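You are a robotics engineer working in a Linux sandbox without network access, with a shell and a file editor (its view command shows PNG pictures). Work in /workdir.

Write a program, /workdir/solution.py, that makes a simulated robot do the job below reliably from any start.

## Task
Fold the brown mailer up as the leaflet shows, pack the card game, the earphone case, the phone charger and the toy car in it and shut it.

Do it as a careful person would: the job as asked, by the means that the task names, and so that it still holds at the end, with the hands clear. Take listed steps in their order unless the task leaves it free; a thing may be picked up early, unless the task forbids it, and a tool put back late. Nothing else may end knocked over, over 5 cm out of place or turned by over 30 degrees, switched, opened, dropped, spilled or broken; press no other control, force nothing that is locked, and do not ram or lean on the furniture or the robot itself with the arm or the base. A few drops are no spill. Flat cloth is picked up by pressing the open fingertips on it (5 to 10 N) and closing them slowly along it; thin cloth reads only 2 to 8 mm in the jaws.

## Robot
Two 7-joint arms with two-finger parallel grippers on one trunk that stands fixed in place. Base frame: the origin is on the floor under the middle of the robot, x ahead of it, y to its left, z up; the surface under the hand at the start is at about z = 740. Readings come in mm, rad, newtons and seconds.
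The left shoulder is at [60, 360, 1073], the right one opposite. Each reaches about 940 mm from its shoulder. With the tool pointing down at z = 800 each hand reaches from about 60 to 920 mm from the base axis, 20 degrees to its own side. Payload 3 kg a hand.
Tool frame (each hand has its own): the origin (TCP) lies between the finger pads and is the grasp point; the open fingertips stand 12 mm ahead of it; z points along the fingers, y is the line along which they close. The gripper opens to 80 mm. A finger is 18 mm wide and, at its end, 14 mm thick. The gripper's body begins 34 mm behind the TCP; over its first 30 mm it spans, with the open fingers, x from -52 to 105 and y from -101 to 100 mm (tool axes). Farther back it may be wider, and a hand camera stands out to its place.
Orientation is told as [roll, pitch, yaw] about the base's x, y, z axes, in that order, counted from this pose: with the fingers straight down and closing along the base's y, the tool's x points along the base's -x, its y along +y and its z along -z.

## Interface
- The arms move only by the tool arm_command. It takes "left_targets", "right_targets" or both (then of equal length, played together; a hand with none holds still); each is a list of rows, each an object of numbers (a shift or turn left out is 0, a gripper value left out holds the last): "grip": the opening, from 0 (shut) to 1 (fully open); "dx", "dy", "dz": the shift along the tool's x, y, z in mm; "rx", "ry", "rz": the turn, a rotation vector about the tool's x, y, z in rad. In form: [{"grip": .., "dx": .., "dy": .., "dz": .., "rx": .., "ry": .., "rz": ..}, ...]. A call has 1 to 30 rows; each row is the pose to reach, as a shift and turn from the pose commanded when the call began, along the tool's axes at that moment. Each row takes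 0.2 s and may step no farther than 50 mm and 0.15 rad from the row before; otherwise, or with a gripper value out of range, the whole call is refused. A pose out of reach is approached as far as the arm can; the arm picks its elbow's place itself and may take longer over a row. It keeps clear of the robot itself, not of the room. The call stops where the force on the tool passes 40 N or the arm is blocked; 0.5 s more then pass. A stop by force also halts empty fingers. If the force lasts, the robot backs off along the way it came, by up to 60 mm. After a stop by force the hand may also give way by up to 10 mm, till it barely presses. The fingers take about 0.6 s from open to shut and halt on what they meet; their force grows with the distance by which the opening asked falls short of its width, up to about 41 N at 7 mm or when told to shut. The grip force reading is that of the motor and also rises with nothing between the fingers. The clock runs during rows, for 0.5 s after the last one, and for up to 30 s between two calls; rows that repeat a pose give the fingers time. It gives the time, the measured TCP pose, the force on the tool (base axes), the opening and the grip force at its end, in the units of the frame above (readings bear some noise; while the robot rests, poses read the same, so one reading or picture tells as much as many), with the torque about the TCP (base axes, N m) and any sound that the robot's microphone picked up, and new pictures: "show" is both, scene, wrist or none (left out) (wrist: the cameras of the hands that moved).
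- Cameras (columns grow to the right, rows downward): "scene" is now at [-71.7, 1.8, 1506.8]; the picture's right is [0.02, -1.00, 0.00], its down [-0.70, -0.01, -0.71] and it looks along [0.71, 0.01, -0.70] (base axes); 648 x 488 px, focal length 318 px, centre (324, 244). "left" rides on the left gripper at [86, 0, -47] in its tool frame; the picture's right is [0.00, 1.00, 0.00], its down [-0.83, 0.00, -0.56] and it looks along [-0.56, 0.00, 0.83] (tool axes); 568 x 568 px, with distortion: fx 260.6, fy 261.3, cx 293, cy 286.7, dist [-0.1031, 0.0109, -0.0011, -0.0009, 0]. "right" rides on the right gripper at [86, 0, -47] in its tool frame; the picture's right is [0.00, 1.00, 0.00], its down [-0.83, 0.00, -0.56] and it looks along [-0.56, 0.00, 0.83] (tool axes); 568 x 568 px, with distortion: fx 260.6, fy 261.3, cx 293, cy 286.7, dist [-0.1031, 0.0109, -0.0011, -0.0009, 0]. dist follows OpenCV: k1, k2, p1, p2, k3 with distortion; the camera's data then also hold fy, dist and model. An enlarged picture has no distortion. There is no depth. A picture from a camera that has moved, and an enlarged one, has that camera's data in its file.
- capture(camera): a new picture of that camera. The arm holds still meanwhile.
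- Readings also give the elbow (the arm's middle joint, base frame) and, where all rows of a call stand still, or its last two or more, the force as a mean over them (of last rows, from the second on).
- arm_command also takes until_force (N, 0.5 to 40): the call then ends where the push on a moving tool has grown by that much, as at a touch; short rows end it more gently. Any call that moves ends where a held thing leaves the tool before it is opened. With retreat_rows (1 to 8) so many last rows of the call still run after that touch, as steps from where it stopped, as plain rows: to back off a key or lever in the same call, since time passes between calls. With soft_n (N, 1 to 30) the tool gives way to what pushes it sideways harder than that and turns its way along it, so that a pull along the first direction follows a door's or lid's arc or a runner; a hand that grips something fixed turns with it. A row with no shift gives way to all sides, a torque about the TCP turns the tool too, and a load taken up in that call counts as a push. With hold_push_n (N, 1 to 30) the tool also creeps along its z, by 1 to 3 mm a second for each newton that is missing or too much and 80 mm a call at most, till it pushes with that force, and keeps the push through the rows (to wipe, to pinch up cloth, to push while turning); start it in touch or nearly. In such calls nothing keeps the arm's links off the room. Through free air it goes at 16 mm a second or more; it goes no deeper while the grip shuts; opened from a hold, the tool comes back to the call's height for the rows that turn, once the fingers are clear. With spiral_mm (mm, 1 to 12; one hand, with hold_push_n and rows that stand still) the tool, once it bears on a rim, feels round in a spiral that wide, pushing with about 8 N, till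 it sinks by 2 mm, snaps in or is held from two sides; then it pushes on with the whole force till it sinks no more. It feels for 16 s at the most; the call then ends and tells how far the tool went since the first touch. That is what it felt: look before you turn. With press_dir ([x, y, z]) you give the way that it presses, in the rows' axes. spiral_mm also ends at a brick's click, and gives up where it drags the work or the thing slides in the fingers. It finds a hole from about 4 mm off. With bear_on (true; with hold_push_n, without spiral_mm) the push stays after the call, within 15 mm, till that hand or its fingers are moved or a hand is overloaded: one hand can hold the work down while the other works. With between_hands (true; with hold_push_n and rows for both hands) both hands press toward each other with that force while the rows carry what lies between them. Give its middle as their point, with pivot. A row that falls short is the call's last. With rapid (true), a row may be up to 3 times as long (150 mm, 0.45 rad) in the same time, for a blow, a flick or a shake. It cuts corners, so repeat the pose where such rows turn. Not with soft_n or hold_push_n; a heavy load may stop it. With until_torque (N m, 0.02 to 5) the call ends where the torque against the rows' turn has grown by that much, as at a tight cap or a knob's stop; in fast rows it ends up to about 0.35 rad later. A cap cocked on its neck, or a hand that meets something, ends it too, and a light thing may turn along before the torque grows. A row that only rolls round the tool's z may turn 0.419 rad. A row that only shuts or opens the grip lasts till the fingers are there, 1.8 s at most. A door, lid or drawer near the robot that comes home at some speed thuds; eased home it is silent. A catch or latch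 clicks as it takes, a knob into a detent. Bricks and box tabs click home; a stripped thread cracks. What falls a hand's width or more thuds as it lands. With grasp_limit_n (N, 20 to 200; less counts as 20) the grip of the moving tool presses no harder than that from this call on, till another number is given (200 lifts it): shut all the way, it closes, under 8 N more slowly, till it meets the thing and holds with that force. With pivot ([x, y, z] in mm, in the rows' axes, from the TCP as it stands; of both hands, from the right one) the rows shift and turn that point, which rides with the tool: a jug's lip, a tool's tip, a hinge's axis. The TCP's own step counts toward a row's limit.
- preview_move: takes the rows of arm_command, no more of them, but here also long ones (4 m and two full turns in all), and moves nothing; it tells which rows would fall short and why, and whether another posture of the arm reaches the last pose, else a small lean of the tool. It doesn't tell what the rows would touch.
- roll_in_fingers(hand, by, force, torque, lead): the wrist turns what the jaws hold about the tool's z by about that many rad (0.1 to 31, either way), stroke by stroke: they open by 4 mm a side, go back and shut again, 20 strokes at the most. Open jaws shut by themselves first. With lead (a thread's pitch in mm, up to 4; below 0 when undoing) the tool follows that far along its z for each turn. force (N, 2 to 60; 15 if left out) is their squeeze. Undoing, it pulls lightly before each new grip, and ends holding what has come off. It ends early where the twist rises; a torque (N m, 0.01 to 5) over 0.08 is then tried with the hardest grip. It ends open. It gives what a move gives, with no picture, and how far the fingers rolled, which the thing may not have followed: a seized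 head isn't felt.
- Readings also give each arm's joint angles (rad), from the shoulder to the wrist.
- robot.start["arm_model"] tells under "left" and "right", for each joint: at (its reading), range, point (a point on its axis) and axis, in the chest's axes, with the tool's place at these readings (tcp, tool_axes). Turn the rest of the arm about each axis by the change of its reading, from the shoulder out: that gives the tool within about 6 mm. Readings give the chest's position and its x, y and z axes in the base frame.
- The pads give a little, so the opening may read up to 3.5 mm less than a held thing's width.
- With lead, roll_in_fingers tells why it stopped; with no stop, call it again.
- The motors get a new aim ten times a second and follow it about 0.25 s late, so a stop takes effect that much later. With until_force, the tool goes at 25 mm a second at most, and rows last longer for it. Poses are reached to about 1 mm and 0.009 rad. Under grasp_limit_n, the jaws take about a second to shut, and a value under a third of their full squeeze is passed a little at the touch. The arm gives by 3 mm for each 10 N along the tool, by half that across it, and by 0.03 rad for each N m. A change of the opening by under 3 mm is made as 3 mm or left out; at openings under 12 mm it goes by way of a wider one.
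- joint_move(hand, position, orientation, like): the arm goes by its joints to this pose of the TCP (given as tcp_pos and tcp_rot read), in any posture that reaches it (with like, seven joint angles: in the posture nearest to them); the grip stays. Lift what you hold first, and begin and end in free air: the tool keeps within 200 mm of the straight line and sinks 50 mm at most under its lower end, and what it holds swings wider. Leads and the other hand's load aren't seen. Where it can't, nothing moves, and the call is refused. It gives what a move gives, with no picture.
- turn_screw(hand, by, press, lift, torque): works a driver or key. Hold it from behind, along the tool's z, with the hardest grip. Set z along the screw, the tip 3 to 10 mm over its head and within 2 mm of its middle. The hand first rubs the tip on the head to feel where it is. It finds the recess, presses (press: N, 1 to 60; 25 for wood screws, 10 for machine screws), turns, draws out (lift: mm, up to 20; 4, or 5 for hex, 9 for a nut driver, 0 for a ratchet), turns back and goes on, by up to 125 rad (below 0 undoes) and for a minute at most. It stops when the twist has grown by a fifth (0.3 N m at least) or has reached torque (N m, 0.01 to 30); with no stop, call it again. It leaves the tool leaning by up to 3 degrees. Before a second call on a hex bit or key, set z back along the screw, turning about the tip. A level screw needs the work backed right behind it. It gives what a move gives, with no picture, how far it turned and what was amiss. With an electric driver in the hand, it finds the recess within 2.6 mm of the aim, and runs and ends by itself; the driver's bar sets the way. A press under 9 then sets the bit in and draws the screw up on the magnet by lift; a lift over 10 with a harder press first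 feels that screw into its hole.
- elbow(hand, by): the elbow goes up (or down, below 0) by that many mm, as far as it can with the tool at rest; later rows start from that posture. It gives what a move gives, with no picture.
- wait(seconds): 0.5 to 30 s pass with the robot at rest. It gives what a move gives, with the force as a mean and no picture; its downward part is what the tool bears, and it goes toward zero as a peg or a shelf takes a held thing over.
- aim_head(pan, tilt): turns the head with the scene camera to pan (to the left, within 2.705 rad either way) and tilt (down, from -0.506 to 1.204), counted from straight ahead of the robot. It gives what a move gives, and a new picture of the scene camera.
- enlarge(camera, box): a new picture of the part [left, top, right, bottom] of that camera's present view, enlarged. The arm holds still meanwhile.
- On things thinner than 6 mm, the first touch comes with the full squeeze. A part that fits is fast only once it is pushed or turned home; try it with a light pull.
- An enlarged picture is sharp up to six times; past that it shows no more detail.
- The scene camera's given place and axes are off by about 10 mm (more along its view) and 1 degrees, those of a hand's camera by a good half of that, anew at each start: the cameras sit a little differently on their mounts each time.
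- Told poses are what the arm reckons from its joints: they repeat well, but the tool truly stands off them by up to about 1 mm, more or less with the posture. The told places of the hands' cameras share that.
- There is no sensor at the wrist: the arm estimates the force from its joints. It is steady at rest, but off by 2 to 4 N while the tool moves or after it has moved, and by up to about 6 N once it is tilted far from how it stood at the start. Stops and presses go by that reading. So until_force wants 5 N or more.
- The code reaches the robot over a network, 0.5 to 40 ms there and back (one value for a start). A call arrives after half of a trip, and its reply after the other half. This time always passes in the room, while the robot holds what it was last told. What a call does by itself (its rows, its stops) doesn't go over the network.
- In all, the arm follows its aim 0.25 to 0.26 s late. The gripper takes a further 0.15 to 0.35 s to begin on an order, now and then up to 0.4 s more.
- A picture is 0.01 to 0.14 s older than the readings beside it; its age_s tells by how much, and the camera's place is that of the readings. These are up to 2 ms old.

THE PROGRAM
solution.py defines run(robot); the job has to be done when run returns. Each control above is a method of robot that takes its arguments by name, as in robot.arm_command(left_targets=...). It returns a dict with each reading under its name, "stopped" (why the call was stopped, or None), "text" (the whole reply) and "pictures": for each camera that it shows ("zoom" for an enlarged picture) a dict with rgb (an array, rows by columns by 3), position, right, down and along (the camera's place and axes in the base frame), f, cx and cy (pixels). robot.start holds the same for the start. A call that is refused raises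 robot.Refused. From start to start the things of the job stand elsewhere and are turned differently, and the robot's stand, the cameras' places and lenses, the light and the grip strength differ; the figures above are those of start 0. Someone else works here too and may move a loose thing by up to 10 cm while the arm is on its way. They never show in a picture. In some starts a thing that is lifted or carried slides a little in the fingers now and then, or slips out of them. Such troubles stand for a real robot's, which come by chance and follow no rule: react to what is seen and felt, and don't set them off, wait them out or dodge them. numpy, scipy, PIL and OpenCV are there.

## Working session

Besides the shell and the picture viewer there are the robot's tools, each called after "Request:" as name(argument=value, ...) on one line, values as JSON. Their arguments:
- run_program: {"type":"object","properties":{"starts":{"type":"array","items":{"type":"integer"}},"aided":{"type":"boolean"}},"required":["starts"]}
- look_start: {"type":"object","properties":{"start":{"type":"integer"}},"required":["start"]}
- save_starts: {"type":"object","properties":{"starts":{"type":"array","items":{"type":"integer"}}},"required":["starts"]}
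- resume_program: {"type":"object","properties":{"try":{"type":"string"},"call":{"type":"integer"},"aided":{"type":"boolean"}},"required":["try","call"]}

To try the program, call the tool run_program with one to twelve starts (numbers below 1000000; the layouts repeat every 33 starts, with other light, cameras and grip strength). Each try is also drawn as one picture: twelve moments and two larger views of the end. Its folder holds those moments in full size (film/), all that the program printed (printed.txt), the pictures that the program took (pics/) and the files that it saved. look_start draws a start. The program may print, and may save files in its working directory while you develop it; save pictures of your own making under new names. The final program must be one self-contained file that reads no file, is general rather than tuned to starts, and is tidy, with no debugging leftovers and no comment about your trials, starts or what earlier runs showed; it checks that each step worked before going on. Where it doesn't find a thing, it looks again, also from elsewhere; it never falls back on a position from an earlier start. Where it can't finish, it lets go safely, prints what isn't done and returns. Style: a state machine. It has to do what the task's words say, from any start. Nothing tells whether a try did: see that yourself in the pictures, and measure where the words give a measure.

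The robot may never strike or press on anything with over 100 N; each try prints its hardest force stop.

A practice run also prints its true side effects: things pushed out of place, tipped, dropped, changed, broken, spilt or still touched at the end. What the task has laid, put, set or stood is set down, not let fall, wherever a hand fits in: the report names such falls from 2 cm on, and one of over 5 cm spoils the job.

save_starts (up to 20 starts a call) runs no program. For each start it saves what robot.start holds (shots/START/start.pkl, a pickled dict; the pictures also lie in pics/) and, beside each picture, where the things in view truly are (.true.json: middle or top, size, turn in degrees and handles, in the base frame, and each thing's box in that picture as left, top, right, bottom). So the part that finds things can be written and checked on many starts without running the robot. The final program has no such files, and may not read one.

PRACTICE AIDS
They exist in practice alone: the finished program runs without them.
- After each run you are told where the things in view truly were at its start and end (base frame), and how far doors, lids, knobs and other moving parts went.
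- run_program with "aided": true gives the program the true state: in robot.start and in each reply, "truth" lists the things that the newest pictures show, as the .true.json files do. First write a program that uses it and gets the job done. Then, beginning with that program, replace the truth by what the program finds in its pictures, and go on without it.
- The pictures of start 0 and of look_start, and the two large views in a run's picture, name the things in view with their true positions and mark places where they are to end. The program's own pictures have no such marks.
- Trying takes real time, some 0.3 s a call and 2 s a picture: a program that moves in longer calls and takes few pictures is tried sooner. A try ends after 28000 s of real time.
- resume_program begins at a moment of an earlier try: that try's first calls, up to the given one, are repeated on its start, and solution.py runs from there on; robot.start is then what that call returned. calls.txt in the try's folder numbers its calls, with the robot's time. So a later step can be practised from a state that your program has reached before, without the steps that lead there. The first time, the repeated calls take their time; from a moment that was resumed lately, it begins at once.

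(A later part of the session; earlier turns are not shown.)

View /workdir/pics/m.png

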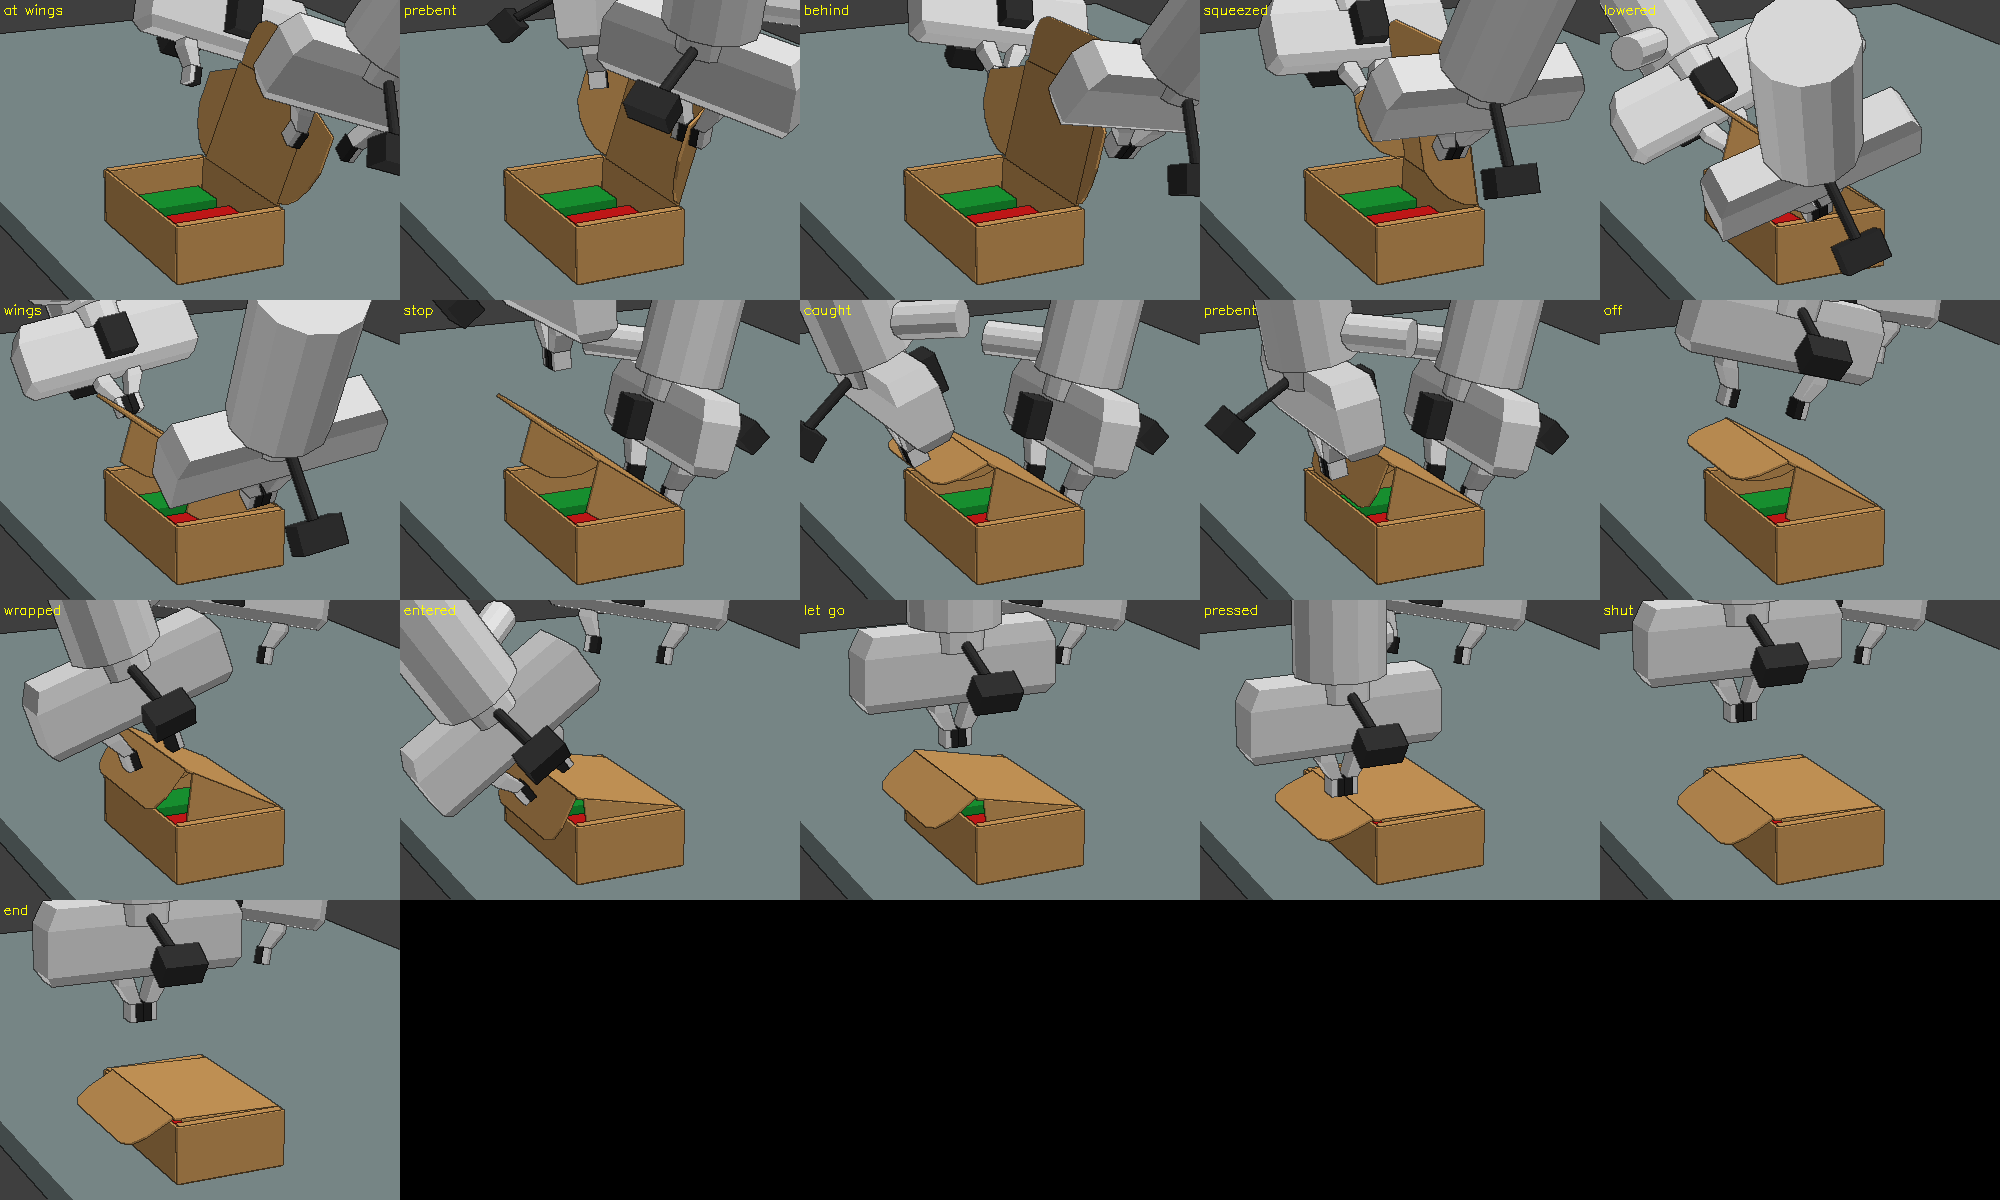

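```bash
cd /workdir && ls && cat lib.py && cat cho.py
```

```text
__pycache__
cho.py
cho_v1.py
exp
fithand.py
geo.py
ik.py
lib.py
lib0.py
mk.sh
mont.py
p2.py
pics
plan.py
rect.py
runs
sb.py
shots
solution.py
st1.pkl
st2.pkl
st3.pkl
st4.pkl
start0
sur.py
t0.py
t1.py
t2.py
t3.py
t4.py
t5.py
top.py
import numpy as np, cv2
from scipy.spatial.transform import Rotation as Rot
np.set_printoptions(precision=1,suppress=True,linewidth=200)
R0=np.diag([-1.,1,-1])
D=np.pi/180
def rpy2R(r): return Rot.from_euler('xyz',r).as_matrix()@R0
def R2rpy(R): return Rot.from_matrix(R@R0).as_euler('xyz')
def rv(v): return Rot.from_rotvec(v).as_matrix()
def Rz(a): return rv([0,0,a*D])
def Rx(a): return rv([a*D,0,0])
def Ry(a): return rv([0,a*D,0])
def V(*a): return np.array(a,float)
def logR(R): return Rot.from_matrix(R).as_rotvec()
HANDS=('left','right')
SH={'left outer wall':'Lo','left wall top':'Lt','left inner wall':'Li','right outer wall':'Ro','right wall top':'Rt','right inner wall':'Ri',
 'front wall':'F','back wall':'B','lid':'lid','tuck flap':'tuck','left front ear':'LFe','right front ear':'RFe','left back ear':'LBe','right back ear':'RBe','left lid wing':'Lw','right lid wing':'Rw'}
class Bot:
    def __init__(s,robot):
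        s.r=robot; s.last=robot.start; s.p={}; s.R={}; s.g={}
        for h in HANDS: s.sync(h); s.g[h]=None
        s.o=V(0,0,740); s.M=np.eye(3); s.ang={}; s.n=0; s.heard=[]
    def sync(s,h):
        s.p[h]=np.array(s.last[h+'_tcp_pos'],float); s.R[h]=rpy2R(s.last[h+'_tcp_rot'])
    def frame(s,x,y,yaw): s.o=V(x,y,740); s.M=Rz(yaw)
    def W(s,tip,R,off=(0,0,12)):
        """pose of tcp in base, for tool point off at tip (mailer frame)"""
        Rw=s.M@R
        return s.o+s.M@np.array(tip,float)-Rw@np.array(off,float),Rw
    def tip(s,h,off=(0,0,12)):
        p=np.array(s.last[h+'_tcp_pos']); R=rpy2R(s.last[h+'_tcp_rot'])
        return s.M.T@(p+R@np.array(off,float)-s.o)
    def F(s,h): return s.M.T@np.array(s.last[h+'_wrist_force'])
    def dense(s,h,way,step,turn):
        out=[]; p,R=s.p[h],s.R[h]; cnt=[]
        for w in way:
            d=np.linalg.norm(w[0]-p); a=np.linalg.norm(logR(R.T@w[1]))
            cnt.append(int(max(np.ceil(d/step-1e-6),np.ceil(a/turn-1e-6),1))); p,R=w[0],w[1]
        return cnt
    def run(s,ways,step=40,turn=.13,say=True,tag='',**kw):
        cn=[s.dense(h,w,step,turn) for h,w in ways.items()]
        cnt=np.max(cn,0); seq={}
        for h,way in ways.items():
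            p,R=s.p[h],s.R[h]; seq[h]=[]
            for w,n in zip(way,cnt):
                r=logR(R.T@w[1])
                for i in range(1,n+1):
                    seq[h].append((p+(w[0]-p)*i/n,R@rv(r*i/n),w[2] if len(w)>2 else None))
                p,R=w[0],w[1]
        N=int(sum(cnt)); k=0
        while k<N:
            m=min(30,N-k)
            for h in ways:
                for j in range(m):
                    if np.linalg.norm(logR(s.R[h].T@seq[h][k+j][1]))>2.9: m=j; break
            args={}
            for h in ways:
                rows=[]
                for p,R,g in seq[h][k:k+m]:
                    row=dict(zip(('dx','dy','dz','rx','ry','rz'),map(float,np.r_[s.R[h].T@(p-s.p[h]),logR(s.R[h].T@R)])))
                    if g is not None: row['grip']=float(np.clip(g/80,0,1)); s.g[h]=g
                    rows.append(row)
                args[h+'_targets']=rows
            s.last=r=s.r.arm_command(**args,**kw); k+=m
            bad=r['stopped'] is not None
            for h in ways:
                s.p[h],s.R[h]=seq[h][k-1][:2]
                e=np.linalg.norm(np.array(r[h+'_tcp_pos'])-s.p[h]); ea=np.linalg.norm(logR(s.R[h].T@rpy2R(r[h+'_tcp_rot'])))
                if bad or e>22 or ea>.1 or 'hold_push_n' in kw or 'soft_n' in kw:
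                    if not bad and 'hold_push_n' not in kw and 'soft_n' not in kw: print('   OFF',h,round(e,1),round(ea,3))
                    s.sync(h)
            extra=[l for l in r['text'].split('\n') if l and not l.startswith(('left_','right_','time:','chest ','head ','left joints allow','right joints allow'))]
            extra=[l.replace('the commanded pose now lies on the row\'s line, as far along as the tool got','').replace('the force on the tool changed by as much as was asked','touch')[:200] for l in extra]
            if extra: print('   TXT',extra)
            s.heard+=[l for l in extra if l.startswith('heard') and 'click' in l]
            if bad: break
        if say: print(tag,'t=%.0f'%r['time'],*[f"{h[0]} tip{s.tip(h)} F{s.F(h)} g{r[h+'_finger_gap']}" for h in ways])
        return r
    def go(s,h,*way,**kw): return s.run({h:way},**kw)
    def to(s,h,tip,R,g=None,off=(0,0,12),**kw): return s.run({h:[s.W(tip,R,off)+(g,)]},**kw)
    def wait(s,t): s.last=s.r.wait(seconds=t)
    def truth(s,r,say=True,tag=''):
        a={}; pose=None
        for t in r.get('truth',[]):
            n=t['name']
            if n=='brown mailer': pose=t
            if n[13:] in SH: a[SH[n[13:]]]=t['now']
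        s.ang.update(a); s.things={t['name']:t for t in r.get('truth',[])}
        if pose: s.pose=pose
        if say: print('  TRUTH',tag,(pose['centre'],pose['yaw'],pose['tilt']) if pose else None,' '.join(f'{k}={a[k]:.0f}' for k in SH.values() if k in a))
        return a
    def look(s,tag='',size=200,reframe=False,cam='scene',at=(0,40,40)):
        if cam=='scene':
            if not hasattr(s,'sc'): s.sc=s.r.capture(camera='scene')['pictures']['scene']
            c=s.sc; d=s.o+s.M@np.array(at,float)-c['position']; z=d@c['along']
            u=c['cx']+c['f']*(d@c['right'])/z; v=c['cy']+c['f']*(d@c['down'])/z
            r=s.r.enlarge(camera='scene',box=[int(u-size/2),int(v-size*.375),int(u+size/2),int(v+size*.375)])
        else: r=s.r.capture(camera=cam)
        a=s.truth(r,tag=tag)
        if reframe: s.frame(s.pose['centre'][0],s.pose['centre'][1],s.pose['yaw'])
        return a
def T(yaw=0,lx=0,ly=0):
    """tool orientation in the mailer frame: yaw 0 = camera toward -x, closing along y; lean: body leans toward +x by lx, +y by ly (deg)"""
    return rv([-ly*D,lx*D,0])@Rz(yaw)@R0
def _move(s,step=40,turn=.13,**kw):
    ways={h:[(s.o+s.M@w[0],s.M@w[1],w[2]) for w in kw.pop(h)] for h in ('left','right') if h in kw}
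    n=max(map(len,ways.values()))
    ways={h:w+[w[-1]]*(n-len(w)) for h,w in ways.items()}
    r=s.run(ways,step=step,turn=turn,say=False,**kw)
    if r['stopped'] and 'until_force' not in kw and getattr(s,'strict',True): s.see('STOP'); raise Halt()
    return r
def _dense(s,h,way,step,turn):
    st=np.resize(step,len(way)) if np.ndim(step) else [step]*len(way); p,R=s.p[h],s.R[h]; cnt=[]
    for w,t in zip(way,st):
        cnt.append(int(max(np.ceil(np.linalg.norm(w[0]-p)/t-1e-6),np.ceil(np.linalg.norm(logR(R.T@w[1]))/turn-1e-6),1))); p,R=w[0],w[1]
    return cnt
def _see(s,tag,size=180,**kw):
    print(tag,'t=%.0f'%s.last['time'],*[f"{h[0]}{s.tip(h).round()} F{s.F(h).round()} g{s.last[h+'_finger_gap']:.0f}" for h in HANDS])
    if getattr(s,'joints',0): print('    ',*[f"{h[0]} q{np.array(s.last[h+'_joint angles']).round(1)} el{np.array(s.last[h+'_elbow']).round()}" for h in HANDS])
    s.look('',size=size)
def _locate(s):
    s.look('locate',reframe=True)
Bot.here=lambda s,h,g=None:(s.M.T@(s.p[h]-s.o),s.M.T@s.R[h],g)
class Halt(Exception): pass
Bot.move=_move; Bot.dense=_dense; Bot.see=_see; Bot.locate=_locate
def run(robot):
    b=Bot(robot)
    try: main(b,robot)
    except Halt: print('halted')
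def _was(s,**poses):
    for h,p in poses.items(): s.p[h],s.R[h]=s.o+s.M@p[0],s.M@p[1]; s.g[h]=p[2]
Bot.was=_was
import numpy as np
from scipy.spatial.transform import Rotation as Rot
D=np.pi/180
R0=np.diag([-1.,1,-1])
def rv(v): return Rot.from_rotvec(v).as_matrix()
def Rz(a): return rv([0,0,a*D])
def V(*a): return np.array(a,float)
def cs(a): return V(np.cos(a*D),np.sin(a*D))
def T(yaw=0,lx=0,ly=0): return rv([-ly*D,lx*D,0])@Rz(yaw)@R0
def P(at,R,gap=None,off=(0,0,12)): return (V(*at)-R@V(*off),R,gap)
UP=(-9,0,12); LOW=(9,0,12)
def front_arc(th,x=-70):
    c,s=cs(th); lam=np.interp(th,[100,170],[30,18]); R=T(90,np.interp(th,[40,80],[-8,0]),-lam)
    if th<=60: return P((x,-56.5-58*c-1.5*s+8,1.5+58*s-1.5*c-13.9),R,0,UP)
    r=np.interp(th,[60,120,180],[42,46,47]); y,z=-56.5-r*c-1.5*s,1.5+r*s-1.5*c
    z+=max(0,18*np.sin((th+lam-180)*D))
    return P((x,y,z),R,0,UP)
def fold_front(b):
    Rh=T(270,0,25); R=T(90,-8,-30); x=-70; h=lambda z:P((50,21,z),Rh,50,LOW)
    b.move(left=[h(50),h(9)],right=[P((x,-128,60),R,0,UP),P((x,-126,10),R,0,UP)])
    b.move(left=[h(5),h(-5)],right=[P((x,-122,-8),R,0,UP),P((x,-112,-21),R,0,UP)],step=[16,6])
    b.move(right=[P((x,-106.5,-21),R,0,UP)]+[front_arc(a) for a in (0,10,20,30,40,50,60,75,90,105,120,135,147)],step=12); b.wait(6); b.see('F150')
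    b.move(right=[front_arc(a) for a in (140,120,100,80)]+[P((x,-110,75),R,0,UP)],step=20)
    b.move(left=[h(20),P((0,120,70),Rh)],step=[10,40]); b.see('F rel')
def back_arc(th,x=-62,lam=None):
    c,s=cs(th); lam=lam or np.interp(th,[0,20,45,90],[45,55,62,55]); out=np.interp(x,[-60,-30],[-9,0])
    if th<=40: return P((x,56.5+58*c+1.5*s-7,1.5+58*s-1.5*c-7),T(270,out,lam),0,UP)
    r=np.interp(th,[40,90,150],[47,45,47])
    return P((x,56.5+r*c+1.5*s,1.5+r*s-1.5*c),T(270,out,lam),0,UP)
def fold_back(b):
    x=-62; h=lambda y,z,l=24:P((45,y,z),T(90,0,-l),50,LOW); w=lambda y,z,lam=30,x=x:P((x,y,z),T(270,np.interp(x,[-60,-30],[-9,0]),lam),0,UP)
    b.move(right=[h(-40,85),h(5,80),h(-5,30),h(-18,9)],left=[w(200,70),w(260,60),w(290,50),w(289,10)])
    b.move(right=[h(-18,5),h(-18,-6)],left=[w(285,-8),w(275,-21)],step=[16,6])
    b.move(left=[w(268,-21),w(266,5),w(260,45),w(244,88,40),w(220,125,52),w(185,150,60),w(155,110,60),w(132,60,58),w(120,20,52),w(116,-5,48)],step=25); b.see('B in')
    b.move(left=[w(107,-5,48)]+[back_arc(a) for a in (10,20,30,40,52,65,80)],step=14)
    b.move(left=[back_arc(*a) for a in ((92,-60,49),(105,-50,42),(118,-30,39),(128,-6,38),(136,-8,37))],right=[h(-18,-6,l) for l in (25,26,27,28,29)],step=12); b.see('B135')
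    b.move(left=[back_arc(a,-8,36) for a in (138,141,144,146,146)],right=[h(-16,10,29),h(-10,30,30),h(-8,55,32),h(-4,80,35),h(0,88,36)],step=14); b.see('B145')
    b.move(right=[h(-50,80,36),h(-120,70,36),h(-200,80,25)])
    b.move(left=[back_arc(a,-8,l) for a,l in ((148,31),(154,25),(160,20),(165,16))],step=8); b.wait(12); b.see('B152')
    b.move(left=[back_arc(a,-8,l) for a,l in ((155,22),(140,30),(120,37),(100,38),(80,38))]+[w(115,40,38,-8),w(200,50,38,-8)],step=25); b.see('B rel')
def M(s,at,yaw,out=0,back=0,gap=None,off=(0,0,12)):
    """pose for the right side (s=1), mirrored for the left (s=-1)"""
    return P((s*at[0],at[1],at[2]),T(90+s*(yaw-90),s*out,back),gap,(off[0],s*off[1],off[2]))
def holder(s,F=90,z=0,gap=0,x=68):
    c,n=cs(F); r=38+z
    return M(s,(-x-z*.47,-56.5-r*c,1.5+r*n),0,-25,F-90,gap)
def front_ear(s,e,far=0):
    c,n=cs(e); r=np.interp(e,[0,40,150],[44,39,38]); d=np.interp(e,[0,90,165],[14,13,12])+far
    return M(s,(90+r*c+d*n,-56.5+r*n-d*c,32),np.interp(e,[0,120],[150,138]),np.interp(e,[0,120],[20,8]),0,0)
def back_ear(s,e,far=0):
    c,n=cs(e); k=lambda *v:np.interp(e,[15,60,140],v); d=k(19,14,10)+far; r=k(44,39,38)
    return M(s,(90+r*c+d*n,60-r*n+d*c,k(28,33,34)),k(180,152,110),k(34,26,7),k(-22,-12,-13),0)
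def about(p,point,v):
    R=rv(V(*v)*D); return (R@(p[0]-point)+point,R@p[1],p[2])
def up(p,d): return (p[0]+V(0,0,d),p[1],p[2])
def drawn(p,d): return (p[0]-d*p[1][:,2],p[1],p[2])
def fold_ears(b,s,pull=20):
    W='right' if s>0 else 'left'; mv=lambda way,**k:b.move(**{W:way},**k)
    mv([M(s,(150,-90,100),150,20,0,0),front_ear(s,0,18)])
    mv([front_ear(s,e) for e in (0,20,40,60,80,100,120,140,155,166)],step=14); b.see('front ear')
    mv([up(front_ear(s,155,2),45),M(s,(150,10,85),165,30,-10,0),M(s,(180,75,50),180,34,-22),M(s,(168,104,32),180,34,-22),back_ear(s,-25,6)],step=30)
    mv([back_ear(s,e) for e in (-20,0,20,40,60,80,100,120,140,155,170,180)],step=14); b.see('back ear')
    g=lambda y,z,gap:M(s,(91,y,z),90,0,-5,gap)
    mv([up(back_ear(s,165,2),45),g(25,88,44),g(25,88,44),g(36,40,44)]+[g(36,40,0)]*4,step=25); b.see('pinch')
    mv([about(g(36,40,0),V(0,56.5,1.5),(a*pull,0,0)) for a in (.3,.6,.8,1)],until_force=12); b.see('pull')
    mv([b.here(W,30)]*3+[up(b.here(W),70)],step=25); b.see('ears')
def moved(p,x,y,w,z=0): return (Rz(w)@p[0]+V(x,y,z),Rz(w)@p[1],p[2])
def carry(b,h,grip,x,y,yaw,lift=6):
    d=b.M.T@(V(x,y,740)-b.o); w0=np.arctan2(b.M[1,0],b.M[0,0])/D; n=int(abs(yaw-w0)/8)+2
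    b.move(**{h:[up(grip,lift)]+[moved(grip,d[0]*f,d[1]*f,(yaw-w0)*f,lift) for f in np.linspace(0,1,n)[1:]]+[moved(grip,d[0],d[1],yaw-w0,0)]*2},step=[12]+[40]*(n-1)+[10,10],turn=.145)
    b.frame(x,y,yaw)
def gap(p,g): return (p[0],p[1],g)
def strip_point(o,al,r):
    """point of the inner wall's outer face, r from its fold, with the outer wall at o and the two top folds at al in all"""
    return V(93.3,1.5)+58*cs(o)+7*cs(o+al/2)+r*cs(o+al)+1.5*cs(o+al-90)
def side_pose(s,xz,lean,gap,corner):
    return M(s,(xz[0],-8,xz[1]),90,lean,-8,gap,(0,gap/2+corner,12))
def fold_side(b,s,grip):
    W,H=('right','left') if s>0 else ('left','right'); mv=lambda way,**k:b.move(**{W:way},**k)
    p=lambda x,z,lean=22,gap=0,corner=14:side_pose(s,(x,z),lean,gap,corner)
    roll=lambda a:about(grip,V(-93*s,0,0),(0,-a*s,0))
    b.move(**{W:[p(232,90),p(232,40)],H:[roll(0),roll(6.5)]})
    mv([p(228,22),p(219,15),p(207,15)],step=12); b.see('under')
    b.move(**{W:[p(207,22),side_pose(s,strip_point(16,13,57)+V(-5,-9),22,0,14)],H:[roll(5),roll(0)]},step=12)
    way=[side_pose(s,strip_point(24,20,57)+V(-5,-9),22,0,14)]
    way+=[side_pose(s,strip_point(o,al,47),25,g,14) for o,al,g in ((34,28,10),(45,36,25),(58,48,40),(70,60,55))]
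    mv(way,step=14); b.see('up')
    b.move(**{W:[side_pose(s,strip_point(o,al,r),lean,g,c) for o,al,r,lean,g,c in ((82,72,46,25,62,12),(90,85,45,25,62,6),(90,100,44,22,60,0))]},step=12); b.see('over')
    close_side(b,s)
def close_side(b,s):
    W='right' if s>0 else 'left'; mv=lambda way,**k:b.move(**{W:way},**k)
    way=[]
    for al,lean in ((115,14),(130,5),(145,-4),(158,-10)):
        q=strip_point(90,al,42); way.append(side_pose(s,q,lean,(98.5-q[0])/np.cos(lean*D)+1,0))
    c=lambda g,lean,z=25,x=95.:M(s,(x-max(g,9)/2,-8,z),90,lean,-8,g)
    b.heard=[]
    mv(way+[c(19,-7,25,97.5),c(14,-4,25,96),c(9,-1),c(4,0),c(4,0),c(4,0)],step=[8]*4+[3]*6); b.see('clamp')
    q=lambda x,z,y=-28:M(s,(x,y,z),90,0,0,30)
    for x in (115,119,123):
        mv([b.here(W,30),q(92,27),q(x,27),q(x,20),q(x,10),q(x,10)],step=[10,20,5,3,3,3]); b.see('push')
        mv([q(95,12),q(89.8,27)],step=[6,10])
        if b.heard: break
    mv([q(89.8,100,-20)]); b.see('done')
def take(b,s,x,F=86):
    H='left' if s>0 else 'right'
    b.move(**{H:[holder(s,F,55,36,x),holder(s,F,0,36,x)]+[holder(s,F,0,0,x)]*3+[holder(s,90,0,0,x)]},step=[40,20]+[10]*4)
    return holder(s,90,0,0,x)
def leave(b,s,x):
    H='left' if s>0 else 'right'
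    b.move(**{H:[holder(s,90,0,30,x)]*2+[holder(s,90,60,30,x)]},step=25)
HINGE=V(0,56.5,59.4)
def with_lid(p,phi): return about(p,HINGE,(90-phi,0,0))
def wing_pinch(s,w,phi,gap,r=31,l=70):
    return with_lid(about(M(s,(82+r,56.5,59.4+l),180,25,0,gap),V(82*s,56.5,0),(0,0,-s*w)),phi)
def wing_push(s,w,phi,off=0,r=42,l=75):
    """closed fingers with their front inner corner on the wing's outer face"""
    c,n=cs(w); at=with_lid(P((82+r*c+(1.5+off)*n,56.5-r*n+(1.5+off)*c,59.4+l),np.eye(3),off=(0,0,0)),phi)[0]
    return M(s,at,180,35,np.interp(phi,[35,110],[-20,15]),0,(-9,14,12))
def both(b,f,rows,**kw):
    return b.move(left=[f(-1,*r) for r in rows],right=[f(1,*r) for r in rows],**kw)
def fold_wings(b,phi=111):
    both(b,wing_pinch,[(0,phi,50,85,85),(0,phi,50)],step=25); b.see('at wings')
    both(b,wing_pinch,[(0,phi,5)]*4+[(w,phi,5) for w in (8,16,24,32,40,47,53)]); b.see('prebent')
    both(b,wing_pinch,[(40,phi,5),(28,phi,20),(22,phi,36),(15,phi,36,80,75)],step=20)
    both(b,wing_push,[(25,phi,25,75),(25,phi,20),(25,phi-6)],step=20); b.see('behind')
    both(b,wing_push,[(w,p) for w,p in ((35,phi-10),(50,98),(65,94),(80,90),(90,86),(96,82))],step=10); b.see('squeezed')
    both(b,wing_push,[(96,p) for p in (74,66,58,50,42,35)],step=10); b.see('lowered')
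    both(b,wing_push,[(90,35,30),(90,60,60)],step=[10,30]); b.see('wings')
def tuck_push(t,phi,lean,r=40,off=1.5):
    """closed fingers with their rear edge at this place of the tuck flap"""
    u=lambda a:V(0,-np.cos(a*D),np.sin(a*D))
    return P(HINGE+110*u(phi)+r*u(phi-t)+off*u(phi-t+90),T(90,0,-lean),0,UP)
def tuck_catch(t,phi,lean):
    u=lambda a:V(0,-np.cos(a*D),np.sin(a*D))
    return P(HINGE+110*u(phi)+52.6*u(phi-t)+1.5*u(phi-t+90),T(90,0,-lean),0,(2,0,12))
def fold_tuck(b):
    stop=lambda y,z:P((0,y,z),T(270,0,15),70,UP)
    b.move(left=[P((-110,100,150),T(320,-15,15),70),stop(85,110),stop(70,48),stop(58,48)],right=[P((120,-30,200),T(130,15,-5),0),P((40,-10,235),T(100,0,0),0),tuck_catch(0,62,0),tuck_catch(0,54,4)],step=[40,40,25,10]); b.see('stop')
    b.move(right=[tuck_catch(*a) for a in ((0,46,16),(3,38,24),(12,36,27),(25,36,27),(38,36,27),(52,36,25),(64,36,22))],step=10); b.see('caught')
    b.move(right=[tuck_push(t,p,l,41.6) for t,p,l in ((78,36,16),(92,36,12),(104,36,10))],step=10); b.see('prebent')
    b.move(right=[tuck_push(t,p,l,r) for t,p,l,r in ((85,36,10,41.6),(62,36,8,41),(36,37,5,40))],step=16)
    b.move(right=[P((0,-62,150),T(100,0,-5),30),P((0,-45,165),T(140),60),up(straddle(46,38,grow=6),30)],left=[stop(75,60),P((-60,110,130),T(290,-10,15)),P((-150,130,150),T(320,-10,15))]); b.see('off')
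    shut_lid(b)
def straddle(t,phi,r=29,l=77,grow=0):
    """open jaws over the lid's front corner: one fingertip on the tuck flap, one on the lid"""
    u=lambda a:V(0,-np.cos(a*D),np.sin(a*D))
    a=HINGE+110*u(phi)+r*u(phi-t)+1.5*u(phi-t+90); c=HINGE+l*u(phi)+1.5*u(phi+90); d=c-a
    return P((a+c)/2,T(180,0,-np.arctan2(d[2],d[1])/D),np.linalg.norm(d)+grow)
def shut_lid(b):
    b.move(right=[straddle(t,p) for t,p in ((46,40),(50,35),(64,34),(78,34),(90,34),(100,34),(109,34),(118,34),(118,34),(118,34))],step=[15]+[4]*9); b.see('wrapped')
    b.move(right=[straddle(t,p) for t,p in ((118,29),(118,23),(116,17))],step=5); b.see('entered')
    top=lambda phi,d=0:P(HINGE+V(0,-92*np.cos(phi*D),92*np.sin(phi*D)+1.5+d),T(180,0,0),0)
    here=b.here('right')
    b.move(right=[up(gap(here,50),4)]*2+[up(gap(here,50),45),top(34)],step=20); b.see('let go')
    b.move(right=[top(p) for p in (24,16,8,0)]+[top(0,-4)],step=[8,8,8,6,3]); b.see('pressed')
    b.move(right=[top(0,10),top(0,80)],step=[8,30]); b.see('shut')
```

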